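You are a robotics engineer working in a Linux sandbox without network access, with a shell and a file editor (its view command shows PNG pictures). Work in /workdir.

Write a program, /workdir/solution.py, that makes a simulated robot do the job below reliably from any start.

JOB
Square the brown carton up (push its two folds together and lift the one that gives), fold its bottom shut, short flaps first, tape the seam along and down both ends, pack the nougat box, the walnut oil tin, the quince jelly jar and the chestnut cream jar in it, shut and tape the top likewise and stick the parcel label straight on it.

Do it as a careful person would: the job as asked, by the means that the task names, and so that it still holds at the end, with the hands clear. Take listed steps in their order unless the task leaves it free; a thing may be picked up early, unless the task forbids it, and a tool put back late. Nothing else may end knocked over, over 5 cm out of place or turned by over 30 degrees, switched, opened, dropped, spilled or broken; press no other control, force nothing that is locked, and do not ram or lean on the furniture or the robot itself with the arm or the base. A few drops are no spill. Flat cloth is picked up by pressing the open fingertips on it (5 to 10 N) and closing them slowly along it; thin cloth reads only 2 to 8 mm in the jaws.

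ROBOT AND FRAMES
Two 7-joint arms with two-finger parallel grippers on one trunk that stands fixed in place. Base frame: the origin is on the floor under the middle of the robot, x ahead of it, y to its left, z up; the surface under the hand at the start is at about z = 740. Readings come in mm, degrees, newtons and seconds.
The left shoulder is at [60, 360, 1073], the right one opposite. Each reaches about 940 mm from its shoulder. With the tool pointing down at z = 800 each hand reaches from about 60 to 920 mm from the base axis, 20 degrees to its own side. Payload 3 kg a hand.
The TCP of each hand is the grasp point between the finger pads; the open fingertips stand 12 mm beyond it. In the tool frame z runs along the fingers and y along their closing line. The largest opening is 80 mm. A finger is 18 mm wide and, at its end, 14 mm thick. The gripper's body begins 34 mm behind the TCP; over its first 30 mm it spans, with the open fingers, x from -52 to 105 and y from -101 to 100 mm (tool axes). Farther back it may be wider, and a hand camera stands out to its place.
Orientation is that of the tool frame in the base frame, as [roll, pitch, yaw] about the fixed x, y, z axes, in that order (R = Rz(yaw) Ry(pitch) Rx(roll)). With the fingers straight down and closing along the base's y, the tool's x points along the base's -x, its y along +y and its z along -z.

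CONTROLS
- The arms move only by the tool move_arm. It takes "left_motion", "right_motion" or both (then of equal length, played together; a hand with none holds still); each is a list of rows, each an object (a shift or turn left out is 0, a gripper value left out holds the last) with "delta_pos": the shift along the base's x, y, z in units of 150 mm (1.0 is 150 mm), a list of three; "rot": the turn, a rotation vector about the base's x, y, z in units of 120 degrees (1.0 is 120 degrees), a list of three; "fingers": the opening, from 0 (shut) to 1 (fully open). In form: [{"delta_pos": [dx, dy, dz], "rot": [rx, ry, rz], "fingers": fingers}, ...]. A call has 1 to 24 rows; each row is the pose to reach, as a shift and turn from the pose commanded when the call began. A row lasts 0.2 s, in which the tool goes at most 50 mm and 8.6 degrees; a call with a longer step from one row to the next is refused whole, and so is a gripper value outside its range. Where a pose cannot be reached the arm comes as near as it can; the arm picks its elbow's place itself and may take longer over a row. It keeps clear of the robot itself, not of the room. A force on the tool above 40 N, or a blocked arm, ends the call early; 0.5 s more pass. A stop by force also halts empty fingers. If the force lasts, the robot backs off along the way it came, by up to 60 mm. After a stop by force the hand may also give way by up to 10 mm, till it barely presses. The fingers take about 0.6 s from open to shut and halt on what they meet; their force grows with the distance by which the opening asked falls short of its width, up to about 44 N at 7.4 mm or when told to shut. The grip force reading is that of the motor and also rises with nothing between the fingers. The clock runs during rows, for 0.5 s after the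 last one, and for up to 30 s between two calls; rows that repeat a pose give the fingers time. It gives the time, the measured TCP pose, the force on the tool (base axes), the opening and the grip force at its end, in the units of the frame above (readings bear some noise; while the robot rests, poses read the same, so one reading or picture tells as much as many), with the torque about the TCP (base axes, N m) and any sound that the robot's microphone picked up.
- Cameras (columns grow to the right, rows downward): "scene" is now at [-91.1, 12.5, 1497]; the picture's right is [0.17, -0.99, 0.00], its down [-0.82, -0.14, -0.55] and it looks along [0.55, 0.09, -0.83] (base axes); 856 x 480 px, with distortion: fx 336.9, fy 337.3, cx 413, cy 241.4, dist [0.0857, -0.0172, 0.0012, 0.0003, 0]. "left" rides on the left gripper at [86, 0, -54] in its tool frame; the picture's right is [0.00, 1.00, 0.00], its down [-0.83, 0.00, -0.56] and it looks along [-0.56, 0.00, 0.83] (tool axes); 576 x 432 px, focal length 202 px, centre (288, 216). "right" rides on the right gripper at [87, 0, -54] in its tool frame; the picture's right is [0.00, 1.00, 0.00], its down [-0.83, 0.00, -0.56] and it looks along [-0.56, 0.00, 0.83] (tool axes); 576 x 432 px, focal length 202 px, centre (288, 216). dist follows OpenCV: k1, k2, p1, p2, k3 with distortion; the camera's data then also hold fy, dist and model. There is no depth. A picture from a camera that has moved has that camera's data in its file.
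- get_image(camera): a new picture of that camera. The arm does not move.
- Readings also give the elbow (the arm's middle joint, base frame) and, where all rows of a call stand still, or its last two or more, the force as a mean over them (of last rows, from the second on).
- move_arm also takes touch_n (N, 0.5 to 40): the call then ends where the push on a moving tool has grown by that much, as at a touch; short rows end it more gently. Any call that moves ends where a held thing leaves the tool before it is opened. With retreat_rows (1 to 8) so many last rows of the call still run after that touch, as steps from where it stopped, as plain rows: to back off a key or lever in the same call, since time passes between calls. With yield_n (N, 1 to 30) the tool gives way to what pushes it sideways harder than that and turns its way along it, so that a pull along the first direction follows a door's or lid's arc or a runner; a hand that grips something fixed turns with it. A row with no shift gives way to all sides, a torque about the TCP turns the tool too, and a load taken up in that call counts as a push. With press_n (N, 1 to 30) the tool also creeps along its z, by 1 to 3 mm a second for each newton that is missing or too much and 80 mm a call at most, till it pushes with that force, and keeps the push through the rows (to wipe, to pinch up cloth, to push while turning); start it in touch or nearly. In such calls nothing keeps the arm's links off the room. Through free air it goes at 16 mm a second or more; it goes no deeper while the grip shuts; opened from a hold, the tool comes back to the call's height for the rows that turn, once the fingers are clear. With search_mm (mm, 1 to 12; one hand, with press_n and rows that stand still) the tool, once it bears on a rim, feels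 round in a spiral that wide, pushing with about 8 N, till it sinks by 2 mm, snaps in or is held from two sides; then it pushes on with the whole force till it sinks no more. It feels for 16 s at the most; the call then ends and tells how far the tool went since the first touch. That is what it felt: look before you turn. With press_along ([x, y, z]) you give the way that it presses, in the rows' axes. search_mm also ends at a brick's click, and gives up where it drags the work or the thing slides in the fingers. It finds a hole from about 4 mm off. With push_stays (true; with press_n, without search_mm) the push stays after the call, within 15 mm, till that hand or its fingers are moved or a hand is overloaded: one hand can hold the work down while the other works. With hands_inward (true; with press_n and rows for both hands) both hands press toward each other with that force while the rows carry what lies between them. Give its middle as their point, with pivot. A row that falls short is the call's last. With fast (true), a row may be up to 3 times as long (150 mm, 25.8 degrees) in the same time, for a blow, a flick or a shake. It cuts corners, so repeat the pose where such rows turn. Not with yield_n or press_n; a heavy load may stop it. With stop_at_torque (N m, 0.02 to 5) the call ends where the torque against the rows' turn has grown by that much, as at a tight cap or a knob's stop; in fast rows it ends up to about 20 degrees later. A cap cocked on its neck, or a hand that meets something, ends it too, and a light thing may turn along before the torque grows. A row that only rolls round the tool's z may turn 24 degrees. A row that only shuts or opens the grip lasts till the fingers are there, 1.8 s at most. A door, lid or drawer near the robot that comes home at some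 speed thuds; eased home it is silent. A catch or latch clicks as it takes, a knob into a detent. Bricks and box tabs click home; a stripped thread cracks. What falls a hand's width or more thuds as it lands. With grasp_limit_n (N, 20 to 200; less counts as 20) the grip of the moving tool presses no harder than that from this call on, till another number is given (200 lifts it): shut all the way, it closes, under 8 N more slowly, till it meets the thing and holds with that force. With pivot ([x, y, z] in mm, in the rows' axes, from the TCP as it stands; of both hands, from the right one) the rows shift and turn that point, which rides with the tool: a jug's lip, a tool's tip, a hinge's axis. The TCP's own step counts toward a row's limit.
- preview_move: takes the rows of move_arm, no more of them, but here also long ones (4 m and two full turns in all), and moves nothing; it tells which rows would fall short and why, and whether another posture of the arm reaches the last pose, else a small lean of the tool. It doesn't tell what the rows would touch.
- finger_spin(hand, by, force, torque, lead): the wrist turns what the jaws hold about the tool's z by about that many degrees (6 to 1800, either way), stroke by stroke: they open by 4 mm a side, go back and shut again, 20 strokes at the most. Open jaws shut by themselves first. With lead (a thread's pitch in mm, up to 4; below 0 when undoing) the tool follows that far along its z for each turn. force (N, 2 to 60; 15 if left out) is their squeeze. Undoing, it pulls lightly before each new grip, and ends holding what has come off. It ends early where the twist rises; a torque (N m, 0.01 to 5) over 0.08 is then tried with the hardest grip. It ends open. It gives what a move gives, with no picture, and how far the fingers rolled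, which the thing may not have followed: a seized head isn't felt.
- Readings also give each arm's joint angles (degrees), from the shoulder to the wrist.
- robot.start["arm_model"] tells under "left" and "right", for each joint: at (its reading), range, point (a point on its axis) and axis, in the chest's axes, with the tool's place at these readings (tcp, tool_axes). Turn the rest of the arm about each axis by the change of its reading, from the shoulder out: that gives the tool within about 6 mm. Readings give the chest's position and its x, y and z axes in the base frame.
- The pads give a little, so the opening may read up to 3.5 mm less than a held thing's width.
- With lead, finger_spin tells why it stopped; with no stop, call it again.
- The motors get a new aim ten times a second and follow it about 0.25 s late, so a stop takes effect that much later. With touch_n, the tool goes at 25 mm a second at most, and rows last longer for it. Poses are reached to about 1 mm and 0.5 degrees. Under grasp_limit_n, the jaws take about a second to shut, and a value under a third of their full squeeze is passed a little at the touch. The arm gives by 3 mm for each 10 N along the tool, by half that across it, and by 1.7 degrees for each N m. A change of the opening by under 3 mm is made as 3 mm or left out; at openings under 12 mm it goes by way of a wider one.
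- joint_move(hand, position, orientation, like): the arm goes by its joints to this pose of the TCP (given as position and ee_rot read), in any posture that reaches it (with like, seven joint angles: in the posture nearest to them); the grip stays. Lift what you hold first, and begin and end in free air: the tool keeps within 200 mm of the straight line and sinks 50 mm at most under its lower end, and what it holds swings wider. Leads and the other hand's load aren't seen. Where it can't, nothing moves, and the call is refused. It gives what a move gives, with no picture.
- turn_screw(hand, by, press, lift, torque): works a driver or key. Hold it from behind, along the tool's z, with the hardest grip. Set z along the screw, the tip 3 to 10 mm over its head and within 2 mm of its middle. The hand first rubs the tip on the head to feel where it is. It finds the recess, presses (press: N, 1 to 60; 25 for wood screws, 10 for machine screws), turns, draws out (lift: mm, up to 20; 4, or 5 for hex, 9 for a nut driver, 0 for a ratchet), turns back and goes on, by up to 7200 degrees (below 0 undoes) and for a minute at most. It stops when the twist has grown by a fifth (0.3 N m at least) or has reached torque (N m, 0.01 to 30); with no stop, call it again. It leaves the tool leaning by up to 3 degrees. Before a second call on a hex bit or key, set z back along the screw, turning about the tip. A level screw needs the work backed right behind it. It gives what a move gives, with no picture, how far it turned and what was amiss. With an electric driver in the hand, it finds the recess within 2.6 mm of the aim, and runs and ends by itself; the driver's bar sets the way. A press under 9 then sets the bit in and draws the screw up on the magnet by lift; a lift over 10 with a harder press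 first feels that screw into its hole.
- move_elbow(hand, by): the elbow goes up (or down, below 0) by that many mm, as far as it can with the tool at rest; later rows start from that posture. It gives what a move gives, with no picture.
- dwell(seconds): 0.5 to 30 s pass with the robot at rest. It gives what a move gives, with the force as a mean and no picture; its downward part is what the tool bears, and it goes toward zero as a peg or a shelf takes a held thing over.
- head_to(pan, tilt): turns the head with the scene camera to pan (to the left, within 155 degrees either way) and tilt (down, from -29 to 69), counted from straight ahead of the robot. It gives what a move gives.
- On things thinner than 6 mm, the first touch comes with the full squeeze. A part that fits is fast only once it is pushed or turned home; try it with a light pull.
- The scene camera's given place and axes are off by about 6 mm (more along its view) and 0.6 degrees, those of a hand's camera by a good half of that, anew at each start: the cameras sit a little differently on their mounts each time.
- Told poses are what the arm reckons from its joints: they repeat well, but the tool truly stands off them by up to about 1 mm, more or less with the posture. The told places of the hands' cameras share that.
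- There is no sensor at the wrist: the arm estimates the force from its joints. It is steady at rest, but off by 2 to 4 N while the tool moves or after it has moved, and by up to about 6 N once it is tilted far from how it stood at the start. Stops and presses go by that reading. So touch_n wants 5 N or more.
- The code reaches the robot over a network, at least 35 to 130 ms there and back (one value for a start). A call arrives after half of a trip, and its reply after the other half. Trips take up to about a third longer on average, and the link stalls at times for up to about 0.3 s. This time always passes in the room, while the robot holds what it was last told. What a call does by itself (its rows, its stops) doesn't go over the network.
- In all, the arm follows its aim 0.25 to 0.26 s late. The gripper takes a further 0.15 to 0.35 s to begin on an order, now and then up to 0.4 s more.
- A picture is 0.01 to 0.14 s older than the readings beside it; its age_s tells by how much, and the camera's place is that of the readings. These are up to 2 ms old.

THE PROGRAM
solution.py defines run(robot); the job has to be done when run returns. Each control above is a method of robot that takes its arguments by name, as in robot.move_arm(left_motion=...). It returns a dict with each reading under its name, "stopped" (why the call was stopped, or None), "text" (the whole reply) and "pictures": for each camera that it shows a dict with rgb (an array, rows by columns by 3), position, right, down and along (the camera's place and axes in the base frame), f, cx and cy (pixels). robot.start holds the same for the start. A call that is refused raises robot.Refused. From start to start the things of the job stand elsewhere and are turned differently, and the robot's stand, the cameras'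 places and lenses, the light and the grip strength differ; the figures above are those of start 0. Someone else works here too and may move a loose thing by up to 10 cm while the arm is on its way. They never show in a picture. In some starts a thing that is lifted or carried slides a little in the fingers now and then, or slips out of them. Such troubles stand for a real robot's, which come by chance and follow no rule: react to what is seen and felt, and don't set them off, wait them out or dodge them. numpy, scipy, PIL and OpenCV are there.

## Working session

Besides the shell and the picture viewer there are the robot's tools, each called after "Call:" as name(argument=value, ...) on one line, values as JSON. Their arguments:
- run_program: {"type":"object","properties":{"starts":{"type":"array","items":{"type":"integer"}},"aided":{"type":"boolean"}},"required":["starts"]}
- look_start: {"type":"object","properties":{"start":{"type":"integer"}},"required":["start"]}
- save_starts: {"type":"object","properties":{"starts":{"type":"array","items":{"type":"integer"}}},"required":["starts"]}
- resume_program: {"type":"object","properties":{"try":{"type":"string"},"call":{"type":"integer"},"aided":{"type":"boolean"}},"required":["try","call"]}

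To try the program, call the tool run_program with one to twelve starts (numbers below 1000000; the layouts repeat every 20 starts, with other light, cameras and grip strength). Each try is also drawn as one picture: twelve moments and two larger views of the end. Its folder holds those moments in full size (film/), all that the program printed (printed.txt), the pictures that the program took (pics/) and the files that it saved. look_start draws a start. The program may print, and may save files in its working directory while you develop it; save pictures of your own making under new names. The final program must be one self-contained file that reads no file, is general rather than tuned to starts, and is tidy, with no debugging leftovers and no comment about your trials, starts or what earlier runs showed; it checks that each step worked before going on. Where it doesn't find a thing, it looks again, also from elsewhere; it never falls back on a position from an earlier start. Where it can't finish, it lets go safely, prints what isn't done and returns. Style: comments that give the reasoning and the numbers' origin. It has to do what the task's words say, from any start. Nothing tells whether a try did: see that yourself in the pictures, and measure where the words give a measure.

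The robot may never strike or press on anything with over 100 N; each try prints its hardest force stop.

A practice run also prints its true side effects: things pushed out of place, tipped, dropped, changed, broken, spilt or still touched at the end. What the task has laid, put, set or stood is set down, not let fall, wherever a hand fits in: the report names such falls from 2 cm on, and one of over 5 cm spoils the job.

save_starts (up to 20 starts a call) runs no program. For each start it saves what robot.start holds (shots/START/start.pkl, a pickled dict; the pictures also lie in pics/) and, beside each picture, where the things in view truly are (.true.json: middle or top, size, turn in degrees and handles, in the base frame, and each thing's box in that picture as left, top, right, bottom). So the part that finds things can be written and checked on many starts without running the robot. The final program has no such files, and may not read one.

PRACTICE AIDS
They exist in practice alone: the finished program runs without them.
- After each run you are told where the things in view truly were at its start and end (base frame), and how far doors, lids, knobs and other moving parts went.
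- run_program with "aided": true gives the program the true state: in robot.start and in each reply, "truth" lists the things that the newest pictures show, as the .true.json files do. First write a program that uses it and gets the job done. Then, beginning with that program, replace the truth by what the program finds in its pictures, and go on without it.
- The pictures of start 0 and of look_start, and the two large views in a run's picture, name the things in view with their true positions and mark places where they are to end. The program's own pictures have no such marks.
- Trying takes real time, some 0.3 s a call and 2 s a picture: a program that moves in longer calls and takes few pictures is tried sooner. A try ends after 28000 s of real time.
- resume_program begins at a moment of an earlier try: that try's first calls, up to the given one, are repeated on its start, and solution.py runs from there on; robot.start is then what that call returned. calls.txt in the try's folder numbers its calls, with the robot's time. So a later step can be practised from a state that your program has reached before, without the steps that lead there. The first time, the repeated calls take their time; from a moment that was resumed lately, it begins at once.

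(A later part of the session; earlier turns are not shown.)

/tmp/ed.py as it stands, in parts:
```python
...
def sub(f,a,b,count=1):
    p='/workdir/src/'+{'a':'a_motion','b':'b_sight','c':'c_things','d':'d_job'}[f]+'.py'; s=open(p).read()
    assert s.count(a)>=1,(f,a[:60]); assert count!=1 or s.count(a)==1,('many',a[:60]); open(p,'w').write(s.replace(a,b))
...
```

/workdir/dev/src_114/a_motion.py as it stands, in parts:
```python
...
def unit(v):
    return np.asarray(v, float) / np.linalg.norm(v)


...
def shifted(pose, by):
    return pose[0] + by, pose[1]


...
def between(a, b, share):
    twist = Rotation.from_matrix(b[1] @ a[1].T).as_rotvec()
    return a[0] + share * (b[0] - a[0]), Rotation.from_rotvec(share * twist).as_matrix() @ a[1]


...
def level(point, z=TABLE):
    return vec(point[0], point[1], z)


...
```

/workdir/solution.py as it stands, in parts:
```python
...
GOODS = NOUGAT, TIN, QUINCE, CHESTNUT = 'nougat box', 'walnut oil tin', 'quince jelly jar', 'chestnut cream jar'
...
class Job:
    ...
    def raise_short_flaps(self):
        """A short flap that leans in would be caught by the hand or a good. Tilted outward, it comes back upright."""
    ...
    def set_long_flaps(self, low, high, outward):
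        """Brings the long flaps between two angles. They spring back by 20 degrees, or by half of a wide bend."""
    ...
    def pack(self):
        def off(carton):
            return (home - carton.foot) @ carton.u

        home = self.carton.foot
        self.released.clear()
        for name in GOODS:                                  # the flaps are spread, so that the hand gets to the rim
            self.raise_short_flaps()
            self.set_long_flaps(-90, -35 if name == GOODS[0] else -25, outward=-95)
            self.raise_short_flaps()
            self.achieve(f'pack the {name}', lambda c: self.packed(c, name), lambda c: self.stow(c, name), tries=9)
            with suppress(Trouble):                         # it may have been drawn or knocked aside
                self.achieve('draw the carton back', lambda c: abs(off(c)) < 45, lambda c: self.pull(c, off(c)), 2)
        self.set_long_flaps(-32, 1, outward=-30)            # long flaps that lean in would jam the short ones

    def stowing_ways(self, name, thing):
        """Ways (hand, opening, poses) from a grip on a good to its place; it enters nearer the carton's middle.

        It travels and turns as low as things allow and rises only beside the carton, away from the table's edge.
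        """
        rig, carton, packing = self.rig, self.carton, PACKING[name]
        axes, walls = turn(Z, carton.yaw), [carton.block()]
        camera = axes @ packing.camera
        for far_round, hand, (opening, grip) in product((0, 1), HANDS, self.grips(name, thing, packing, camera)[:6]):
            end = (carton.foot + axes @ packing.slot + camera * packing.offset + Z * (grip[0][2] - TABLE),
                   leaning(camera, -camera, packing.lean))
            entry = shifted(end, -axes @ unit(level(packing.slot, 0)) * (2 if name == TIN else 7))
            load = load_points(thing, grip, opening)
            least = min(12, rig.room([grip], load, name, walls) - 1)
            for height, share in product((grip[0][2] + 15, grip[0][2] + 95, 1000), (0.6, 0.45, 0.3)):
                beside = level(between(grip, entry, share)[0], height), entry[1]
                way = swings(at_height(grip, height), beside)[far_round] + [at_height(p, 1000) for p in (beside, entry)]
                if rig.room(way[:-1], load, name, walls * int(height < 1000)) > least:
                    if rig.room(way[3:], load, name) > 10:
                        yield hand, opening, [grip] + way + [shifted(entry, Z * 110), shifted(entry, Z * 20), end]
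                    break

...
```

```bash
cd /workdir && grep -n "NOUGAT\|TIN\b\|QUINCE\|CHESTNUT" src/c_things.py src/b_sight.py | head -20; grep -n "HALF_SHORT\b.*=\|HALF_LONG\b.*=" src/*.py | head -3; cat dev/final; cat dev/t_pack2.py
```

```text
src/c_things.py:74:GOODS = NOUGAT, TIN, QUINCE, CHESTNUT = 'nougat box', 'walnut oil tin', 'quince jelly jar', 'chestnut cream jar'
src/c_things.py:86:    NOUGAT: Kind(Block((0, 0, 17), (85, 45, 34)), range(0, 180, 6),
src/c_things.py:88:    TIN: Kind(Block((0, 0, 33.5), (52, 36, 67)), range(0, 360, 12),
src/c_things.py:90:    QUINCE: Kind(Block((0, 0, 31), (48, 48, 62)), [0], {'red lid': [drum(0, 0, 22.7, (49, 62))]}),
src/c_things.py:91:    CHESTNUT: Kind(Block((0, 0, 31), (48, 48, 62)), [0], {'yellow': [drum(0, 0, 22, (50, 62))]}),
src/c_things.py:113:for jar in (QUINCE, CHESTNUT):                              # a jar may lie on its side
src/c_things.py:117:INSIDE = {NOUGAT: ((-0.4, -0.1), (0.08, 9), ANY), TIN: ((-9, -0.2), (-9, 0), ANY), QUINCE: ((0.6, 9), ANY, ANY),
src/c_things.py:118:          CHESTNUT: ((-0.15, 0.03), (-0.9, -0.2), (-0.6, 9))}
src/c_things.py:201:        paper = view.covered(self.things[LEAFLET].points()) * (name == NOUGAT)    # which is as white as that box
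src/c_things.py:352:        marks = [FEEDER, NOUGAT, GUN]
src/c_things.py:6:HALF_LONG, HALF_SHORT = 110, 75  # half the carton's inside
src/d_job.py:220:        flat, lying = Carton(-Y * HALF_SHORT, -90, lying=True, skew=2), Carton((0, 0), -90, lying=True, shut_below=True)
src/d_job.py:508:        rig, goal = self.rig, carton.but(foot=self.station - Y * HALF_SHORT, yaw=-90, skew=2)
#!/usr/bin/env python3
# builds the clean solution.py
import glob,re,os
os.chdir('/workdir')
s=''.join(open(f).read() for f in sorted(glob.glob('src/[a-e]_*.py')))
s=re.sub(r'(?m)^ *(note|tr|gun_truth|good_truth|label_truth|gun_note)\(.*\n','',s)
open('solution.py','w').write(s); compile(s,'solution.py','exec')
print(len(s.split('\n')),'lines; long:',[i+1 for i,l in enumerate(s.split('\n')) if len(l)>120])

_pack,_carry,_packed=Job.pack,Job.carry,Job.packed
TODO={}
def areas(job,c,tag):
    e=job.eyes; job.rig.park('left'); vs=e.glance('right', level(c.foot + X * 60, 1020), -X)
    for view in vs:
        flaps = np.max([view.covered(part) for part in c.parts()[1::3]], 0) * view.clear > 0
        tones = cv2.blur(view.tones, (3, 3))[view.covered(c.mouth()) * view.clear > 0]; out=[]
        for n in GOODS:
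            low, high = np.transpose(INSIDE[n]) + np.median(view.tones[flaps], 0); p,a=view.camera(); px=(c.middle-p)@a[:,2]/view.focal[0]
            out.append(round(np.all((tones > low) & (tones < high), 1).sum() * px ** 2))
        note('TOP',tag,out,'#%d'%job.rig.robot.n)
    if not vs: note('TOP',tag,'no view')
def pack(job):
    rig,c=job.rig,job.carton; rng=np.random.default_rng(int(abs(job.gun_home.foot[0]*1000)))
    if rng.random()<.4:
        side=rng.choice(['left','right']); to=rng.choice([50,65]); R=leaning(-c.v,c.v,20)
        arc=[place(c.on_flap(side,a,76)-3*c.wall(side)[2],R,EDGE) for a in np.linspace(c.flap(side),to,12)]
        rig.park('left'); rig.prepare(fingers=0,right=arc)
        rig.move(right=[at_height(arc[0],c.middle[2]+210),shifted(arc[0],Z*20)]); rig.move(right=shifted(arc[0],Z*6),step=5); rig.feel('right',-Z,5,13)
        rig.move(right=arc[1:],step=4); rig.slide('right',Z*80); job.carton=job.eyes.carton(c); tr(rig,'LEANED %s %d'%(side,to))
    for n in list(rng.permutation(GOODS))[:2]: TODO[str(n)]=round(rng.uniform(.35,1),2)
    note('PLAN',TODO); areas(job,job.carton,'empty'); _pack(job)
    for n in GOODS: good_truth(rig,job.carton,n)
def packed(job,c,name):
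    was=name in job.things; ok=_packed(job,c,name)
    if ok and was: areas(job,c,name)
    return ok
def carry(job,name,choose):
    rig=job.rig
    if name not in TODO or 'stow' not in choose.__qualname__: return _carry(job,name,choose)
    move=rig.move
    def mv(step=45,swing=8,wary=False,**ways):
        if step!=30 or name not in TODO: return move(step,swing,wary,**ways)
        (hand,way),=ways.items(); rows=subdivide(rig.aim,{hand:way},30,8)[hand]; k=max(1,int(TODO.pop(name)*len(rows)))
        move(30,**{hand:rows[:k]}); rig.grip(hand,min(80,rig.width(hand)+14)); rig.call('dwell',seconds=1)
        note('LET GO',name,(turn(Z,-job.carton.yaw)@(rig.aim[hand][0]-job.carton.foot)).round(),'#%d'%rig.robot.n); rig.grip(hand,0)
        if rows[k:]: move(30,**{hand:rows[k:]})
    rig.move=mv
    try: _carry(job,name,choose)
    finally: del rig.move
Job.pack,Job.carry,Job.packed=pack,carry,packed
```

```bash
cd /workdir && cat > /tmp/e1.py <<'EOF'
exec(open('/workdir/dev/ed.py').read())
sub('d',"""            entry = shifted(end, -axes @ unit(level(packing.slot, 0)) * (2 if name == TIN else 7))
""","""            entry = shifted(end, -axes @ unit(level(packing.slot, 0)) * 7)
            low = between(entry, end, 0.7 * (name == TIN))  # the tin has to pass the rim first, and then the box
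""")
sub('d',"[shifted(entry, Z * 110), shifted(entry, Z * 20), end]","[shifted(entry, Z * 110), shifted(low, Z * 20), end]")
sub('d',"""        for name in GOODS:                                  # the flaps are spread, so that the hand gets to the rim
            self.raise_short_flaps()
            self.set_long_flaps(-90, -35 if name == GOODS[0] else -25, outward=-95)
            self.raise_short_flaps()
""","""        for name in GOODS:                                  # the flaps are spread, so that the hand gets to the rim
            self.raise_short_flaps()
            self.set_long_flaps(-90, -35 if name == GOODS[0] else -25, outward=-95)
            self.raise_short_flaps()                        # a hand may have brushed one meanwhile
""")
EOF
python3 /tmp/e1.py && grep -n -A6 "^def between" src/a_motion.py && dev/final && cp solution.py dev/clean_116.py && rm -rf dev/src_116 && cp -r src dev/src_116 && python3 -m pyflakes solution.py 2>&1 | head; grep -n "note(\|truth\| tr(" solution.py | head
```

```text
87:def between(a, b, share):
88-    twist = Rotation.from_matrix(b[1] @ a[1].T).as_rotvec()
89-    return a[0] + share * (b[0] - a[0]), Rotation.from_rotvec(share * twist).as_matrix() @ a[1]
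90-
91-
92-def subdivide(starts, ways, step, swing):
93-    """Cuts the hands' ways (equally long lists of poses) into rows of at most step mm and swing degrees."""
2244 lines; long: []
python3.13: No module named pyflakes
```

Call:
run_program(starts=[161,170,175,165,173,162,163,164,166,167,168,169])

```text
start 161: the program ran to its end; ended at 1158 s after 646 calls; force stops 0; side effects: none; picture: runs/116_start161/film.png
truly, at the start (base frame, mm): brown carton middle [409.0, -202.0, 742.0], turned -98.0 degrees; nougat box middle [369.0, 122.0, 757.0], turned 90.0 degrees; brown carton inside top [365.0, -196.0, 818.0], turned -98.0 degrees; walnut oil tin middle [412.0, -15.0, 773.0], turned 83.0 degrees; quince jelly jar middle [268.0, 227.0, 771.0], turned 79.0 degrees; chestnut cream jar middle [279.0, 25.0, 771.0], turned -78.0 degrees; parcel label middle [446.0, 129.0, 815.0], turned -78.0 degrees; leaflet middle [663.0, -262.0, 873.0], turned -104.0 degrees; label feeder middle [484.0, 137.0, 777.0], turned -78.0 degrees; brown carton front top flap middle [497.0, -215.0, 742.0], turned to 0.0 degrees (shut 90.0, open 0.0); brown carton left top flap middle [498.0, -179.0, 748.0], turned to 0.0 degrees (shut 90.0, open 0.0); brown carton back top flap middle [477.0, -363.0, 751.0], turned to 0.0 degrees (shut 90.0, open 0.0); brown carton left wall middle [414.0, -168.0, 748.0], turned to 2.0 degrees (shut 90.0, open 0.0); brown carton back wall middle [389.0, -351.0, 751.0], turned to 178.0 degrees (shut 90.0, open 0.0); brown carton left bottom flap middle [330.0, -156.0, 748.0], turned to 0.0 degrees (shut 90.0, open 0.0); brown carton front bottom flap middle [321.0, -190.0, 742.0], turned to 0.0 degrees (shut 90.0, open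 0.0)
truly, at the end (base frame, mm): brown carton middle [381.0, -291.0, 742.0], turned 91.0 degrees; nougat box middle [369.0, 122.0, 757.0], turned 90.0 degrees; walnut oil tin middle [511.0, -18.0, 773.0], turned 85.0 degrees; quince jelly jar middle [268.0, 227.0, 771.0], turned 79.0 degrees; chestnut cream jar middle [279.0, 25.0, 771.0], turned -78.0 degrees; parcel label middle [446.0, 129.0, 815.0], turned -78.0 degrees; red tape gun middle [401.0, -617.0, 769.0], turned 13.0 degrees; brown carton left wall middle [383.0, -402.0, 819.0], turned to 89.8 degrees (shut 90.0, open 0.0); brown carton left top flap middle [298.0, -404.0, 819.0], turned to 0.0 degrees (shut 90.0, open 0.0); brown carton back wall middle [381.0, -290.0, 895.0], turned to 90.2 degrees (shut 90.0, open 0.0); brown carton back top flap middle [292.0, -292.0, 895.0], turned to 1.0 degrees (shut 90.0, open 0.0); brown carton back bottom flap middle [431.0, -290.0, 857.0], turned to 90.2 degrees (shut 90.0, open 0.0)
truly, parts that move: brown carton front top flap turns from 90 (shut) to 0 (open) degrees: 0 at the start, -0.5 to 6.5 on the way, 0.7 at the end; brown carton left top flap turns from 90 (shut) to 0 (open) degrees: 0 at the start, 0 to 0 on the way, 0 at the end; brown carton back top flap turns from 90 (shut) to 0 (open) degrees: 0 at the start, 0 to 2.4 on the way, 1 at the end; brown carton left wall turns from 90 (shut) to 0 (open) degrees: 2 at the start, 2 to 132.5 on the way, 89.8 at the end; brown carton back wall turns from 90 (shut) to 0 (open) degrees: 178 at the start, 47.5 to 178 on the way, 90.2 at the end; brown carton left bottom flap turns from 90 (shut) to 0 (open) degrees: 0 at the start, -0.1 to 110 on the way, 89.8 at the end; brown carton front bottom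 flap turns from 90 (shut) to 0 (open) degrees: 0 at the start, -1.5 to 90.3 on the way, 90.2 at the end; brown carton back bottom flap turns from 90 (shut) to 0 (open) degrees: 0 at the start, -3.3 to 90.3 on the way, 90.2 at the end
While trying to turn the carton over: neither arm finds a way
While trying to turn the carton over: neither arm finds a way
While trying to turn the carton over: neither arm finds a way
While trying to turn the carton over: neither arm finds a way
While trying to turn the carton over: neither arm finds a way
Stopped: could not turn the carton over. Not done: turn the carton over; pack the goods; fold the top; tape the top; stick the label on.

start 170: the program ran to its end; ended at 2322 s after 1241 calls; force stops 1, the hardest at 40 N; side effects: none; picture: runs/116_start170/film.png
truly, at the start (base frame, mm): brown carton middle [440.0, -174.0, 742.0], turned -81.0 degrees; nougat box middle [280.0, 222.0, 757.0], turned -166.0 degrees; brown carton inside top [396.0, -181.0, 818.0], turned -81.0 degrees; walnut oil tin middle [450.0, -11.0, 773.0], turned -171.0 degrees; quince jelly jar middle [378.0, 68.0, 771.0], turned 121.0 degrees; chestnut cream jar middle [289.0, 86.0, 771.0], turned 14.0 degrees; parcel label middle [536.0, 139.0, 815.0], turned -101.0 degrees; label feeder middle [573.0, 132.0, 777.0], turned -101.0 degrees; brown carton back top flap middle [551.0, -308.0, 751.0], turned to 0.0 degrees (shut 90.0, open 0.0); brown carton front top flap middle [528.0, -160.0, 742.0], turned to 0.0 degrees (shut 90.0, open 0.0); brown carton back wall middle [464.0, -322.0, 751.0], turned to 178.0 degrees (shut 90.0, open 0.0); brown carton left top flap middle [519.0, -126.0, 748.0], turned to 0.0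 degrees (shut 90.0, open 0.0); leaflet middle [808.0, -124.0, 873.0], turned -93.0 degrees; brown carton left wall middle [435.0, -139.0, 748.0], turned to 2.0 degrees (shut 90.0, open 0.0); brown carton back bottom flap middle [376.0, -336.0, 751.0], turned to 0.0 degrees (shut 90.0, open 0.0); brown carton front bottom flap middle [353.0, -188.0, 742.0], turned to 0.0 degrees (shut 90.0, open 0.0)
truly, at the end (base frame, mm): brown carton middle [538.0, -141.0, 792.0], turned -55.0 degrees; parcel label middle [446.0, -205.0, 845.0], turned -146.0 degrees; red tape gun middle [410.0, -545.0, 769.0], turned 11.0 degrees
truly, parts that move: brown carton back top flap turns from 90 (shut) to 0 (open) degrees: 0 at the start, -95.7 to 89.9 on the way, 89.9 at the end; brown carton front top flap turns from 90 (shut) to 0 (open) degrees: 0 at the start, -92.5 to 90 on the way, 89.8 at the end; brown carton back wall turns from 90 (shut) to 0 (open) degrees: 178 at the start, 48 to 178 on the way, 90.4 at the end; brown carton left top flap turns from 90 (shut) to 0 (open) degrees: 0 at the start, -15.7 to 110.1 on the way, 89.7 at the end; brown carton left wall turns from 90 (shut) to 0 (open) degrees: 2 at the start, 2 to 132 on the way, 89.6 at the end; brown carton back bottom flap turns from 90 (shut) to 0 (open) degrees: 0 at the start, -1.8 to 90 on the way, 90 at the end; brown carton front bottom flap turns from 90 (shut) to 0 (open) degrees: 0 at the start, -1.4 to 90 on the way, 90 at the end; brown carton left bottom flap turns from 90 (shut) to 0 (open) degrees: 0 at the start, 0 to 109.9 on the way, 89.7 at the end
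While working with the tape gun: stopped in row 5 (right hand): the held thing left the tool; the commanded pose is now the measured one
While working with the tape gun: stopped in row 5 (right hand): the held thing left the tool; the commanded pose is now the measured one
While trying to pack the chestnut cream jar: stopped in row 9 (right hand): the force on the tool passed its limit at 40 N (the readings are from after the stop); the commanded pose is now the measured one

start 175: the program ran to its end; ended at 2179 s after 1219 calls; force stops 0; side effects: none; picture: runs/116_start175/film.png
truly, at the start (base frame, mm): brown carton middle [488.0, -181.0, 742.0], turned -96.0 degrees; nougat box middle [538.0, 51.0, 757.0], turned -99.0 degrees; brown carton inside top [444.0, -176.0, 818.0], turned -96.0 degrees; walnut oil tin middle [598.0, 160.0, 773.0], turned -86.0 degrees; quince jelly jar middle [450.0, 1.0, 771.0], turned -47.0 degrees; chestnut cream jar middle [445.0, 171.0, 771.0], turned 69.0 degrees; parcel label middle [646.0, 21.0, 815.0], turned -65.0 degrees; brown carton back top flap middle [561.0, -339.0, 751.0], turned to 0.0 degrees (shut 90.0, open 0.0); brown carton back wall middle [472.0, -330.0, 751.0], turned to 178.0 degrees (shut 90.0, open 0.0); brown carton front top flap middle [577.0, -190.0, 742.0], turned to 0.0 degrees (shut 90.0, open 0.0); brown carton left top flap middle [577.0, -155.0, 748.0], turned to 0.0 degrees (shut 90.0, open 0.0); label feeder middle [680.0, 37.0, 777.0], turned -65.0 degrees; brown carton left wall middle [492.0, -146.0, 748.0], turned to 2.0 degrees (shut 90.0, open 0.0); brown carton back bottom flap middle [384.0, -320.0, 751.0], turned to 0.0 degrees (shut 90.0, open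 0.0); brown carton front bottom flap middle [400.0, -171.0, 742.0], turned to 0.0 degrees (shut 90.0, open 0.0); brown carton left bottom flap middle [408.0, -137.0, 748.0], turned to 0.0 degrees (shut 90.0, open 0.0)
truly, at the end (base frame, mm): parcel label middle [391.0, -298.0, 845.0], turned -175.0 degrees; brown carton right top flap middle [434.0, -369.0, 839.0], turned to 89.7 degrees (shut 90.0, open 0.0); brown carton right wall middle [437.0, -407.0, 792.0], turned to 89.7 degrees (shut 90.0, open 0.0); red tape gun middle [592.0, -615.0, 769.0], turned -8.0 degrees; brown carton back top flap middle [390.0, -299.0, 843.0], turned to 90.0 degrees (shut 90.0, open 0.0); brown carton front top flap middle [467.0, -292.0, 843.0], turned to 89.9 degrees (shut 90.0, open 0.0)
truly, parts that move: brown carton back top flap turns from 90 (shut) to 0 (open) degrees: 0 at the start, -96.9 to 90.1 on the way, 90 at the end; brown carton back wall turns from 90 (shut) to 0 (open) degrees: 178 at the start, 47.8 to 178 on the way, 90.3 at the end; brown carton front top flap turns from 90 (shut) to 0 (open) degrees: 0 at the start, -92.6 to 90.1 on the way, 89.9 at the end; brown carton left top flap turns from 90 (shut) to 0 (open) degrees: 0 at the start, -15.9 to 109.5 on the way, 89.7 at the end; brown carton left wall turns from 90 (shut) to 0 (open) degrees: 2 at the start, 2 to 132.2 on the way, 89.7 at the end; brown carton back bottom flap turns from 90 (shut) to 0 (open) degrees: 0 at the start, -3.6 to 90.1 on the way, 90 at the end; brown carton front bottom flap turns from 90 (shut) to 0 (open) degrees: 0 at the start, -1.5 to 90.1 on the way, 90 at the end; brown carton left bottom flap turns from 90 (shut) to 0 (open) degrees: 0 at the start, -0.1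 to 109.7 on the way, 89.7 at the end

start 165: the program ran to its end; ended at 2446 s after 1278 calls; force stops 1, the hardest at 43 N; side effects: none; picture: runs/116_start165/film.png
truly, at the start (base frame, mm): brown carton middle [389.0, -236.0, 742.0], turned -78.0 degrees; nougat box middle [380.0, 33.0, 757.0], turned 178.0 degrees; brown carton inside top [345.0, -246.0, 818.0], turned -78.0 degrees; walnut oil tin middle [429.0, -63.0, 773.0], turned 1.0 degrees; quince jelly jar middle [284.0, 11.0, 771.0], turned -72.0 degrees; chestnut cream jar middle [342.0, 148.0, 771.0], turned 40.0 degrees; parcel label middle [542.0, 18.0, 815.0], turned -68.0 degrees; label feeder middle [577.0, 32.0, 777.0], turned -68.0 degrees; brown carton back top flap middle [506.0, -365.0, 751.0], turned to 0.0 degrees (shut 90.0, open 0.0); leaflet middle [717.0, -340.0, 873.0], turned -93.0 degrees; brown carton back wall middle [420.0, -383.0, 751.0], turned to 178.0 degrees (shut 90.0, open 0.0); brown carton front top flap middle [475.0, -218.0, 742.0], turned to 0.0 degrees (shut 90.0, open 0.0); brown carton left top flap middle [464.0, -184.0, 748.0], turned to 0.0 degrees (shut 90.0, open 0.0); brown carton back bottom flap middle [333.0, -401.0, 751.0], turned to 0.0 degrees (shut 90.0, open 0.0); brown carton left wall middle [381.0, -202.0, 748.0], turned to 2.0 degrees (shut 90.0, open 0.0); red tape gun middle [427.0, -587.0, 769.0], turned 25.0 degrees
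truly, at the end (base frame, mm): brown carton middle [502.0, -154.0, 792.0], turned -56.0 degrees; parcel label middle [407.0, -217.0, 845.0], turned -145.0 degrees; red tape gun middle [427.0, -586.0, 769.0], turned 26.0 degrees
truly, parts that move: brown carton back top flap turns from 90 (shut) to 0 (open) degrees: 0 at the start, -99.7 to 90.1 on the way, 90 at the end; brown carton back wall turns from 90 (shut) to 0 (open) degrees: 178 at the start, 47.6 to 178 on the way, 90.3 at the end; brown carton front top flap turns from 90 (shut) to 0 (open) degrees: 0 at the start, -91.1 to 90.1 on the way, 89.9 at the end; brown carton left top flap turns from 90 (shut) to 0 (open) degrees: 0 at the start, -20.1 to 110 on the way, 89.7 at the end; brown carton back bottom flap turns from 90 (shut) to 0 (open) degrees: 0 at the start, -1.7 to 90 on the way, 90 at the end; brown carton left wall turns from 90 (shut) to 0 (open) degrees: 2 at the start, 2 to 132.4 on the way, 89.7 at the end; brown carton front bottom flap turns from 90 (shut) to 0 (open) degrees: 0 at the start, -1.6 to 90.1 on the way, 90 at the end; brown carton left bottom flap turns from 90 (shut) to 0 (open) degrees: 0 at the start, -0.9 to 105.6 on the way, 89.7 at the end
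While trying to fold the short flaps: stopped in row 16 (right hand): the force on the tool passed its limit at 43 N (the readings are from after the stop); the commanded pose is now the measured one
While working with the tape gun: stopped in row 6 (right hand): the held thing left the tool; the commanded pose is now the measured one

start 173: the program ran to its end; ended at 2246 s after 1261 calls; force stops 0; side effects: none; picture: runs/116_start173/film.png
truly, at the start (base frame, mm): brown carton middle [505.0, -144.0, 742.0], turned -99.0 degrees; nougat box middle [505.0, 42.0, 757.0], turned -88.0 degrees; brown carton inside top [461.0, -137.0, 818.0], turned -99.0 degrees; walnut oil tin middle [653.0, 49.0, 773.0], turned -62.0 degrees; quince jelly jar middle [424.0, 49.0, 771.0], turned -25.0 degrees; chestnut cream jar middle [472.0, 179.0, 771.0], turned -13.0 degrees; parcel label middle [598.0, 186.0, 815.0], turned -77.0 degrees; brown carton back top flap middle [569.0, -306.0, 751.0], turned to 0.0 degrees (shut 90.0, open 0.0); brown carton back wall middle [481.0, -292.0, 751.0], turned to 178.0 degrees (shut 90.0, open 0.0); brown carton front top flap middle [592.0, -158.0, 742.0], turned to 0.0 degrees (shut 90.0, open 0.0); brown carton left top flap middle [594.0, -122.0, 748.0], turned to 0.0 degrees (shut 90.0, open 0.0); brown carton left wall middle [510.0, -109.0, 748.0], turned to 2.0 degrees (shut 90.0, open 0.0); brown carton back bottom flap middle [393.0, -278.0, 751.0], turned to 0.0 degrees (shut 90.0, open 0.0); brown carton front bottom flap middle [417.0, -130.0, 742.0], turned to 0.0 degrees (shut 90.0, open 0.0); brown carton left bottom flap middle [426.0, -96.0, 748.0], turned to 0.0 degrees (shut 90.0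, open 0.0); label feeder middle [635.0, 194.0, 777.0], turned -77.0 degrees
truly, at the end (base frame, mm): brown carton middle [539.0, -148.0, 792.0], turned -60.0 degrees; parcel label middle [440.0, -201.0, 845.0], turned -151.0 degrees; red tape gun middle [557.0, -546.0, 769.0], turned 18.0 degrees
truly, parts that move: brown carton back top flap turns from 90 (shut) to 0 (open) degrees: 0 at the start, -98.3 to 90 on the way, 90 at the end; brown carton back wall turns from 90 (shut) to 0 (open) degrees: 178 at the start, 48.1 to 178 on the way, 90.3 at the end; brown carton front top flap turns from 90 (shut) to 0 (open) degrees: 0 at the start, -94 to 90.1 on the way, 89.9 at the end; brown carton left top flap turns from 90 (shut) to 0 (open) degrees: 0 at the start, -15.4 to 110 on the way, 89.7 at the end; brown carton left wall turns from 90 (shut) to 0 (open) degrees: 2 at the start, 2 to 131.9 on the way, 89.7 at the end; brown carton back bottom flap turns from 90 (shut) to 0 (open) degrees: 0 at the start, -1.7 to 90.1 on the way, 90 at the end; brown carton front bottom flap turns from 90 (shut) to 0 (open) degrees: 0 at the start, -1.5 to 90.1 on the way, 90 at the end; brown carton left bottom flap turns from 90 (shut) to 0 (open) degrees: 0 at the start, -0.1 to 110 on the way, 89.7 at the end
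While working with the tape gun: stopped in row 5 (right hand): the held thing left the tool; the commanded pose is now the measured one

start 162: the program ran to its end; ended at 2088 s after 1102 calls; force stops 0; side effects: none; picture: runs/116_start162/film.png
truly, at the start (base frame, mm): nougat box middle [454.0, 354.0, 757.0], turned 41.0 degrees; brown carton inside top [341.0, -136.0, 818.0], turned -69.0 degrees; walnut oil tin middle [437.0, 119.0, 773.0], turned 15.0 degrees; quince jelly jar middle [351.0, 124.0, 771.0], turned 138.0 degrees; chestnut cream jar middle [348.0, 247.0, 771.0], turned -177.0 degrees; parcel label middle [564.0, 139.0, 815.0], turned -75.0 degrees; brown carton back top flap middle [519.0, -228.0, 751.0], turned to 0.0 degrees (shut 90.0, open 0.0); brown carton front top flap middle [465.0, -88.0, 742.0], turned to 0.0 degrees (shut 90.0, open 0.0); brown carton left top flap middle [449.0, -57.0, 748.0], turned to 0.0 degrees (shut 90.0, open 0.0); brown carton back wall middle [436.0, -260.0, 751.0], turned to 178.0 degrees (shut 90.0, open 0.0); leaflet middle [814.0, -179.0, 873.0], turned -87.0 degrees; brown carton left wall middle [370.0, -87.0, 748.0], turned to 2.0 degrees (shut 90.0, open 0.0); brown carton back bottom flap middle [353.0, -292.0, 751.0], turned to 0.0 degrees (shut 90.0, open 0.0); label feeder middle [601.0, 149.0, 777.0], turned -75.0 degrees; red tape gun middle [475.0, -437.0, 769.0], turned 16.0 degrees; brown carton front bottom flap middle [300.0, -152.0, 742.0], turned to 0.0 degrees (shut 90.0, open 0.0)
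truly, at the end (base frame, mm): brown carton middle [538.0, -141.0, 792.0], turned -55.0 degrees; parcel label middle [445.0, -206.0, 845.0], turned -145.0 degrees; red tape gun middle [474.0, -436.0, 769.0], turned 15.0 degrees
truly, parts that move: brown carton back top flap turns from 90 (shut) to 0 (open) degrees: 0 at the start, -94.7 to 90.1 on the way, 90 at the end; brown carton front top flap turns from 90 (shut) to 0 (open) degrees: 0 at the start, -92 to 90.1 on the way, 89.9 at the end; brown carton left top flap turns from 90 (shut) to 0 (open) degrees: 0 at the start, -15.9 to 110.3 on the way, 89.7 at the end; brown carton back wall turns from 90 (shut) to 0 (open) degrees: 178 at the start, 47.8 to 178 on the way, 90.3 at the end; brown carton left wall turns from 90 (shut) to 0 (open) degrees: 2 at the start, 2 to 132.2 on the way, 89.8 at the end; brown carton back bottom flap turns from 90 (shut) to 0 (open) degrees: 0 at the start, -2.2 to 90 on the way, 90 at the end; brown carton front bottom flap turns from 90 (shut) to 0 (open) degrees: 0 at the start, -1.1 to 90 on the way, 90 at the end; brown carton left bottom flap turns from 90 (shut) to 0 (open) degrees: 0 at the start, 0 to 109.7 on the way, 89.7 at the end

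start 163: the program ran to its end; ended at 2822 s after 1573 calls; force stops 0; side effects: none; picture: runs/116_start163/film.png
truly, at the start (base frame, mm): brown carton middle [559.0, -110.0, 742.0], turned -111.0 degrees; nougat box middle [510.0, 194.0, 757.0], turned 128.0 degrees; brown carton inside top [518.0, -94.0, 818.0], turned -111.0 degrees; walnut oil tin middle [547.0, 72.0, 773.0], turned -87.0 degrees; quince jelly jar middle [422.0, 58.0, 771.0], turned -117.0 degrees; chestnut cream jar middle [396.0, 141.0, 771.0], turned -4.0 degrees; parcel label middle [637.0, 147.0, 815.0], turned -115.0 degrees; brown carton front top flap middle [642.0, -143.0, 742.0], turned to 0.0 degrees (shut 90.0, open 0.0); brown carton back top flap middle [587.0, -282.0, 751.0], turned to 0.0 degrees (shut 90.0, open 0.0); brown carton left top flap middle [651.0, -108.0, 748.0], turned to 0.0 degrees (shut 90.0, open 0.0); label feeder middle [672.0, 131.0, 777.0], turned -115.0 degrees; brown carton back wall middle [504.0, -250.0, 751.0], turned to 178.0 degrees (shut 90.0, open 0.0); brown carton left wall middle [572.0, -77.0, 748.0], turned to 2.0 degrees (shut 90.0, open 0.0); brown carton front bottom flap middle [477.0, -78.0, 742.0], turned to 0.0 degrees (shut 90.0, open 0.0); brown carton left bottom flap middle [493.0, -46.0, 748.0], turned to 0.0 degrees (shut 90.0, open 0.0); brown carton back bottom flap middle [422.0, -217.0, 751.0], turned to 0.0 degrees (shut 90.0, open 0.0)
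truly, at the end (base frame, mm): brown carton middle [538.0, -141.0, 792.0], turned -55.0 degrees; parcel label middle [441.0, -202.0, 845.0], turned -145.0 degrees; red tape gun middle [581.0, -508.0, 769.0], turned 2.0 degrees
truly, parts that move: brown carton front top flap turns from 90 (shut) to 0 (open) degrees: 0 at the start, -92 to 90.1 on the way, 89.9 at the end; brown carton back top flap turns from 90 (shut) to 0 (open) degrees: 0 at the start, -95.4 to 90 on the way, 89.9 at the end; brown carton left top flap turns from 90 (shut) to 0 (open) degrees: 0 at the start, -16.5 to 110.5 on the way, 89.7 at the end; brown carton back wall turns from 90 (shut) to 0 (open) degrees: 178 at the start, 47.8 to 178 on the way, 90.3 at the end; brown carton left wall turns from 90 (shut) to 0 (open) degrees: 2 at the start, 2 to 132.2 on the way, 89.7 at the end; brown carton front bottom flap turns from 90 (shut) to 0 (open) degrees: 0 at the start, -1.3 to 90.1 on the way, 90 at the end; brown carton left bottom flap turns from 90 (shut) to 0 (open) degrees: 0 at the start, -0.1 to 105.2 on the way, 89.7 at the end; brown carton back bottom flap turns from 90 (shut) to 0 (open) degrees: 0 at the start, -0.9 to 90 on the way, 90 at the end
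While working with the tape gun: stopped in row 3 (right hand): the held thing left the tool; the commanded pose is now the measured one
While working with the tape gun: stopped in row 21 (right hand): the held thing left the tool; the commanded pose is now the measured one
While working with the tape gun: the tape gun does not sit in the hand as it should
While working with the tape gun: stopped in row 5 (right hand): the held thing left the tool; the commanded pose is now the measured one
While trying to pack the quince jelly jar: the quince jelly jar has slipped from the fingers
While working with the tape gun: stopped in row 18 (right hand): the held thing left the tool; the commanded pose is now the measured one
While working with the tape gun: stopped in row 21 (right hand): the held thing left the tool; the commanded pose is now the measured one

start 164: the program ran to its end; ended at 2114 s after 1148 calls; force stops 0; side effects: none; picture: runs/116_start164/film.png
truly, at the start (base frame, mm): brown carton middle [385.0, -75.0, 742.0], turned -90.0 degrees; nougat box middle [411.0, 174.0, 757.0], turned -61.0 degrees; brown carton inside top [340.0, -75.0, 818.0], turned -90.0 degrees; walnut oil tin middle [371.0, 79.0, 773.0], turned -101.0 degrees; quince jelly jar middle [264.0, 184.0, 771.0], turned 156.0 degrees; chestnut cream jar middle [355.0, 313.0, 771.0], turned -39.0 degrees; parcel label middle [493.0, 160.0, 815.0], turned -90.0 degrees; label feeder middle [531.0, 160.0, 777.0], turned -90.0 degrees; leaflet middle [734.0, -150.0, 873.0], turned -90.0 degrees; brown carton front top flap middle [474.0, -75.0, 742.0], turned to 0.0 degrees (shut 90.0, open 0.0); brown carton left top flap middle [470.0, -40.0, 748.0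], turned to 0.0 degrees (shut 90.0, open 0.0); brown carton back top flap middle [474.0, -225.0, 751.0], turned to 0.0 degrees (shut 90.0, open 0.0); brown carton left wall middle [385.0, -40.0, 748.0], turned to 2.0 degrees (shut 90.0, open 0.0); brown carton back wall middle [385.0, -225.0, 751.0], turned to 178.0 degrees (shut 90.0, open 0.0); brown carton left bottom flap middle [300.0, -40.0, 748.0], turned to 0.0 degrees (shut 90.0, open 0.0); brown carton front bottom flap middle [296.0, -75.0, 742.0], turned to 0.0 degrees (shut 90.0, open 0.0)
truly, at the end (base frame, mm): brown carton middle [519.0, -143.0, 792.0], turned -55.0 degrees; parcel label middle [426.0, -206.0, 845.0], turned -146.0 degrees; red tape gun middle [413.0, -476.0, 769.0], turned 10.0 degrees
truly, parts that move: brown carton front top flap turns from 90 (shut) to 0 (open) degrees: 0 at the start, -93.2 to 90.1 on the way, 89.9 at the end; brown carton left top flap turns from 90 (shut) to 0 (open) degrees: 0 at the start, -15.9 to 110.1 on the way, 89.7 at the end; brown carton back top flap turns from 90 (shut) to 0 (open) degrees: 0 at the start, -98.3 to 90.1 on the way, 90 at the end; brown carton left wall turns from 90 (shut) to 0 (open) degrees: 2 at the start, 2 to 132.3 on the way, 89.8 at the end; brown carton back wall turns from 90 (shut) to 0 (open) degrees: 178 at the start, 47.7 to 178 on the way, 90.2 at the end; brown carton left bottom flap turns from 90 (shut) to 0 (open) degrees: 0 at the start, 0 to 110.4 on the way, 89.7 at the end; brown carton front bottom flap turns from 90 (shut) to 0 (open) degrees: 0 at the start, -1.5 to 90.3 on the way, 90 at the end; brown carton back bottom flap turns from 90 (shut) to 0 (open) degrees: 0 at the start, -1.9 to 90.2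 on the way, 90 at the end

start 166: the program ran to its end; ended at 2489 s after 1301 calls; force stops 0; side effects: none; picture: runs/116_start166/film.png
truly, at the start (base frame, mm): brown carton middle [485.0, -125.0, 742.0], turned -90.0 degrees; nougat box middle [549.0, 222.0, 757.0], turned -14.0 degrees; brown carton inside top [440.0, -125.0, 818.0], turned -90.0 degrees; walnut oil tin middle [487.0, 105.0, 773.0], turned -118.0 degrees; quince jelly jar middle [373.0, 29.0, 771.0], turned -16.0 degrees; chestnut cream jar middle [436.0, 193.0, 771.0], turned 61.0 degrees; parcel label middle [593.0, 110.0, 815.0], turned -90.0 degrees; brown carton back top flap middle [574.0, -275.0, 751.0], turned to 0.0 degrees (shut 90.0, open 0.0); brown carton back wall middle [485.0, -275.0, 751.0], turned to 178.0 degrees (shut 90.0, open 0.0); brown carton front top flap middle [574.0, -125.0, 742.0], turned to 0.0 degrees (shut 90.0, open 0.0); brown carton back bottom flap middle [396.0, -275.0, 751.0], turned to 0.0 degrees (shut 90.0, open 0.0); brown carton left top flap middle [570.0, -90.0, 748.0], turned to 0.0 degrees (shut 90.0, open 0.0); brown carton left wall middle [485.0, -90.0, 748.0], turned to 2.0 degrees (shut 90.0, open 0.0); leaflet middle [834.0, -200.0, 873.0], turned -90.0 degrees; label feeder middle [631.0, 110.0, 777.0], turned -90.0 degrees; brown carton front bottom flap middle [396.0, -125.0, 742.0], turned to 0.0 degrees (shut 90.0, open 0.0)
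truly, at the end (base frame, mm): brown carton middle [534.0, -141.0, 792.0], turned -55.0 degrees; parcel label middle [444.0, -206.0, 845.0], turned -146.0 degrees; red tape gun middle [515.0, -526.0, 769.0], turned 9.0 degrees
truly, parts that move: brown carton back top flap turns from 90 (shut) to 0 (open) degrees: 0 at the start, -97.8 to 89.9 on the way, 89.8 at the end; brown carton back wall turns from 90 (shut) to 0 (open) degrees: 178 at the start, 47.3 to 178 on the way, 90.3 at the end; brown carton front top flap turns from 90 (shut) to 0 (open) degrees: 0 at the start, -93.2 to 90 on the way, 89.8 at the end; brown carton back bottom flap turns from 90 (shut) to 0 (open) degrees: 0 at the start, -5.3 to 90 on the way, 90 at the end; brown carton left top flap turns from 90 (shut) to 0 (open) degrees: 0 at the start, -16.7 to 110.4 on the way, 89.7 at the end; brown carton left wall turns from 90 (shut) to 0 (open) degrees: 2 at the start, 2 to 132.7 on the way, 89.7 at the end; brown carton front bottom flap turns from 90 (shut) to 0 (open) degrees: 0 at the start, -1.6 to 90 on the way, 90 at the end; brown carton right wall turns from 90 (shut) to 0 (open) degrees: 2 at the start, 2 to 132.7 on the way, 89.7 at the end
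While working with the tape gun: stopped in row 12 (right hand): the held thing left the tool; the commanded pose is now the measured one
While working with the tape gun: stopped in row 10 (right hand): the held thing left the tool; the commanded pose is now the measured one

start 167: the program ran to its end; ended at 2392 s after 1278 calls; force stops 0; side effects: none; picture: runs/116_start167/film.png
truly, at the start (base frame, mm): brown carton middle [421.0, -110.0, 742.0], turned -64.0 degrees; nougat box middle [330.0, 257.0, 757.0], turned 119.0 degrees; brown carton inside top [381.0, -130.0, 818.0], turned -64.0 degrees; walnut oil tin middle [427.0, 104.0, 773.0], turned -80.0 degrees; quince jelly jar middle [328.0, 80.0, 771.0], turned 30.0 degrees; chestnut cream jar middle [431.0, 268.0, 771.0], turned 85.0 degrees; parcel label middle [550.0, 133.0, 815.0], turned -82.0 degrees; leaflet middle [792.0, -160.0, 873.0], turned -83.0 degrees; brown carton back top flap middle [567.0, -207.0, 751.0], turned to 0.0 degrees (shut 90.0, open 0.0); brown carton back wall middle [487.0, -245.0, 751.0], turned to 178.0 degrees (shut 90.0, open 0.0); label feeder middle [587.0, 139.0, 777.0], turned -82.0 degrees; brown carton back bottom flap middle [407.0, -284.0, 751.0], turned to 0.0 degrees (shut 90.0, open 0.0); red tape gun middle [491.0, -509.0, 769.0], turned 32.0 degrees; brown carton front top flap middle [501.0, -72.0, 742.0], turned to 0.0 degrees (shut 90.0, open 0.0); brown carton left top flap middle [483.0, -42.0, 748.0], turned to 0.0 degrees (shut 90.0, open 0.0); brown carton left wall middle [406.0, -79.0, 748.0], turned to 2.0 degrees (shut 90.0, open 0.0)
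truly, at the end (base frame, mm): brown carton middle [528.0, -144.0, 792.0], turned -57.0 degrees; parcel label middle [436.0, -205.0, 845.0], turned -147.0 degrees; red tape gun middle [494.0, -506.0, 769.0], turned 33.0 degrees
truly, parts that move: brown carton back top flap turns from 90 (shut) to 0 (open) degrees: 0 at the start, -91.9 to 89.9 on the way, 89.9 at the end; brown carton back wall turns from 90 (shut) to 0 (open) degrees: 178 at the start, 47.6 to 178 on the way, 90.3 at the end; brown carton back bottom flap turns from 90 (shut) to 0 (open) degrees: 0 at the start, -0.7 to 90.3 on the way, 90 at the end; brown carton front top flap turns from 90 (shut) to 0 (open) degrees: 0 at the start, -90.5 to 90 on the way, 89.9 at the end; brown carton left top flap turns from 90 (shut) to 0 (open) degrees: 0 at the start, -18.8 to 110.1 on the way, 89.7 at the end; brown carton left wall turns from 90 (shut) to 0 (open) degrees: 2 at the start, 2 to 132.4 on the way, 89.7 at the end; brown carton front bottom flap turns from 90 (shut) to 0 (open) degrees: 0 at the start, -1.5 to 90.3 on the way, 90 at the end; brown carton left bottom flap turns from 90 (shut) to 0 (open) degrees: 0 at the start, 0 to 110.7 on the way, 89.7 at the end
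While working with the tape gun: stopped in row 12 (right hand): the held thing left the tool; the commanded pose is now the measured one
While working with the tape gun: stopped in row 10 (right hand): the held thing left the tool; the commanded pose is now the measured one
While working with the tape gun: stopped in row 6 (right hand): the held thing left the tool; the commanded pose is now the measured one

start 168: the program ran to its end; ended at 2138 s after 1186 calls; force stops 0; side effects: none; picture: runs/116_start168/film.png
truly, at the start (base frame, mm): brown carton middle [558.0, -106.0, 742.0], turned -74.0 degrees; nougat box middle [417.0, 208.0, 757.0], turned -9.0 degrees; brown carton inside top [515.0, -118.0, 818.0], turned -74.0 degrees; walnut oil tin middle [427.0, 12.0, 773.0], turned -22.0 degrees; quince jelly jar middle [473.0, 93.0, 771.0], turned 105.0 degrees; chestnut cream jar middle [363.0, 110.0, 771.0], turned 141.0 degrees; parcel label middle [587.0, 123.0, 815.0], turned -93.0 degrees; brown carton back wall middle [598.0, -250.0, 751.0], turned to 178.0 degrees (shut 90.0, open 0.0); label feeder middle [625.0, 121.0, 777.0], turned -93.0 degrees; brown carton back bottom flap middle [513.0, -274.0, 751.0], turned to 0.0 degrees (shut 90.0, open 0.0); brown carton back top flap middle [684.0, -226.0, 751.0], turned to 0.0 degrees (shut 90.0, open 0.0); leaflet middle [867.0, -241.0, 873.0], turned -81.0 degrees; brown carton front bottom flap middle [472.0, -130.0, 742.0], turned to 0.0 degrees (shut 90.0, open 0.0); red tape gun middle [551.0, -580.0, 769.0], turned 6.0 degrees; brown carton left wall middle [548.0, -72.0, 748.0], turned to 2.0 degrees (shut 90.0, open 0.0); brown carton front top flap middle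 [643.0, -82.0, 742.0], turned to 0.0 degrees (shut 90.0, open 0.0)
truly, at the end (base frame, mm): brown carton middle [537.0, -141.0, 792.0], turned -56.0 degrees; parcel label middle [441.0, -202.0, 845.0], turned -146.0 degrees; red tape gun middle [550.0, -578.0, 769.0], turned 6.0 degrees
truly, parts that move: brown carton back wall turns from 90 (shut) to 0 (open) degrees: 178 at the start, 48.6 to 178 on the way, 90.3 at the end; brown carton back bottom flap turns from 90 (shut) to 0 (open) degrees: 0 at the start, -0.7 to 90 on the way, 90 at the end; brown carton back top flap turns from 90 (shut) to 0 (open) degrees: 0 at the start, -98.2 to 89.9 on the way, 89.9 at the end; brown carton front bottom flap turns from 90 (shut) to 0 (open) degrees: 0 at the start, -0.9 to 90.1 on the way, 90 at the end; brown carton left wall turns from 90 (shut) to 0 (open) degrees: 2 at the start, 2 to 131.4 on the way, 89.7 at the end; brown carton front top flap turns from 90 (shut) to 0 (open) degrees: 0 at the start, -93.6 to 90 on the way, 89.8 at the end; brown carton left bottom flap turns from 90 (shut) to 0 (open) degrees: 0 at the start, 0 to 105.5 on the way, 89.7 at the end; brown carton left top flap turns from 90 (shut) to 0 (open) degrees: 0 at the start, -15.5 to 109.4 on the way, 89.7 at the end

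start 169: the program ran to its end; ended at 2148 s after 1154 calls; force stops 0; side effects: none; picture: runs/116_start169/film.png
truly, at the start (base frame, mm): brown carton middle [535.0, -125.0, 742.0], turned -90.0 degrees; nougat box middle [557.0, 164.0, 757.0], turned 108.0 degrees; brown carton inside top [490.0, -125.0, 818.0], turned -90.0 degrees; walnut oil tin middle [568.0, 49.0, 773.0], turned 64.0 degrees; quince jelly jar middle [472.0, 117.0, 771.0], turned 51.0 degrees; chestnut cream jar middle [472.0, 238.0, 771.0], turned -177.0 degrees; parcel label middle [643.0, 110.0, 815.0], turned -90.0 degrees; brown carton back top flap middle [624.0, -275.0, 751.0], turned to 0.0 degrees (shut 90.0, open 0.0); brown carton back wall middle [535.0, -275.0, 751.0], turned to 178.0 degrees (shut 90.0, open 0.0); label feeder middle [681.0, 110.0, 777.0], turned -90.0 degrees; brown carton back bottom flap middle [446.0, -275.0, 751.0], turned to 0.0 degrees (shut 90.0, open 0.0); brown carton front top flap middle [624.0, -125.0, 742.0], turned to 0.0 degrees (shut 90.0, open 0.0); brown carton left top flap middle [620.0, -90.0, 748.0], turned to 0.0 degrees (shut 90.0, open 0.0); brown carton left wall middle [535.0, -90.0, 748.0], turned to 2.0 degrees (shut 90.0, open 0.0); brown carton front bottom flap middle [446.0, -125.0, 742.0], turned to 0.0 degrees (shut 90.0, open 0.0); brown carton left bottom flap middle [450.0, -90.0, 748.0], turned to 0.0 degrees (shut 90.0, open 0.0)
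truly, at the end (base frame, mm): brown carton middle [539.0, -145.0, 792.0], turned -58.0 degrees; parcel label middle [443.0, -202.0, 845.0], turned -149.0 degrees; red tape gun middle [566.0, -528.0, 769.0], turned 10.0 degrees
truly, parts that move: brown carton back top flap turns from 90 (shut) to 0 (open) degrees: 0 at the start, -97.7 to 90.1 on the way, 90 at the end; brown carton back wall turns from 90 (shut) to 0 (open) degrees: 178 at the start, 47.9 to 178 on the way, 90.2 at the end; brown carton back bottom flap turns from 90 (shut) to 0 (open) degrees: 0 at the start, -4.6 to 90 on the way, 90 at the end; brown carton front top flap turns from 90 (shut) to 0 (open) degrees: 0 at the start, -92.8 to 90.1 on the way, 89.9 at the end; brown carton left top flap turns from 90 (shut) to 0 (open) degrees: 0 at the start, -16.7 to 109.8 on the way, 89.7 at the end; brown carton left wall turns from 90 (shut) to 0 (open) degrees: 2 at the start, 2 to 132.1 on the way, 89.8 at the end; brown carton front bottom flap turns from 90 (shut) to 0 (open) degrees: 0 at the start, -2 to 90.1 on the way, 90 at the end; brown carton left bottom flap turns from 90 (shut) to 0 (open) degrees: 0 at the start, 0 to 110.5 on the way, 89.7 at the end
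```

```bash
cd /workdir && python3 dev/check.py 116 pack && cp v/a.png v/p116.png && python3 dev/check.py 116 end && cp v/a.png v/e116.png && python3 dev/check.py 116 bottom && cp v/a.png v/b116.png; cat dev/check.py | head -50
```

```text
116_start161 SSSTSSSSSSSSSSTSSSSSTTTTTTTSSSSSSTTTTTSSSSSSTTTTTTTTTSSSSSSSSSS
import sys,glob,os,json,cv2,numpy as np
# montage of key moments of every start of a run: packed carton / bottom tape / end
run=sys.argv[1]; what=sys.argv[2]; only=sys.argv[3:]
def seq(d):
    L=sorted((int(os.path.basename(p).split('_')[0]),os.path.basename(p).split('_')[1][:-4],p) for p in glob.glob(d+'/pics/*.png'))
    G=[];i=0
    while i<len(L):
        if i+2<len(L) and [x[1] for x in L[i:i+3]]==['scene','left','right'] and L[i+2][0]-L[i][0]<=6:
            G.append(('T',L[i:i+3]));i+=3
        else: G.append(('S',L[i:i+1]));i+=1
    return G
def crop(p,c,half,size):
    j=json.load(open(p[:-4]+'.json')); im=cv2.imread(p)
    d=np.array(c,float)-np.array(j['position']); z=d@np.array(j['along'])
    f=j.get('f',j.get('fx')); u=j['cx']+f*(d@np.array(j['right']))/z; v=j['cy']+f*(d@np.array(j['down']))/z
    h=f*half/z
    M=np.array([[size/2/h,0,size/2-u*size/2/h],[0,size/2/h,size/2-v*size/2/h]])
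    return cv2.warpAffine(im,M,(size,size),flags=cv2.INTER_CUBIC)
rows=[]
for d in sorted(glob.glob('/workdir/runs/%s_start*'%run)):
    if only and d.split('start')[-1] not in only: continue
    G=seq(d); s=''.join(g[0] for g in G)
    import re
    groups=[m.span() for m in re.finditer('S{5,}',s)]
    print(d.split('/')[-1],s)
    groups=[g for g in groups if g[0]>15]
    # the widest gap between taping groups holds the packing
    k=max(range(len(groups)-1),key=lambda i:groups[i+1][0]-groups[i][1])
    a,b=groups[k][1],groups[k+1][0]
    last=max(i for i in range(a,b) if s[i]=='S' and 'TTTT' in s[i:b])
    if what=='pack': T=[G[last+1][1]]
    elif what=='bottom': T=[G[a][1]]
    elif what=='end': T=[[g for g in G if g[0]=='T'][-1][1]]
    ims=[]
    for t in T:
        for n,cam,p in t:
            im=crop(p,[480,float(os.environ.get('Y',-140)),800],float(os.environ.get('H',230)),int(os.environ.get("S",260))); im=np.clip(im*1.35,0,255).astype(np.uint8)
            cv2.putText(im,'%s %d %s'%(d.split('start')[-1],n,cam),(2,14),0,.5,(0,255,255)); ims.append(im)
    rows.append(np.hstack(ims))
if len(rows)%2: rows.append(rows[0]*0)
cv2.imwrite('/workdir/v/a.png',np.vstack([np.hstack(rows[i:i+2]) for i in range(0,len(rows),2)]) if not only else np.vstack(rows[:len(only)]))Traceback (most recent call last):
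  File "/workdir/dev/check.py", line 30, in <module>
    last=max(i for i in range(a,b) if s[i]=='S' and 'TTTT' in s[i:b])
ValueError: max() iterable argument is empty
```

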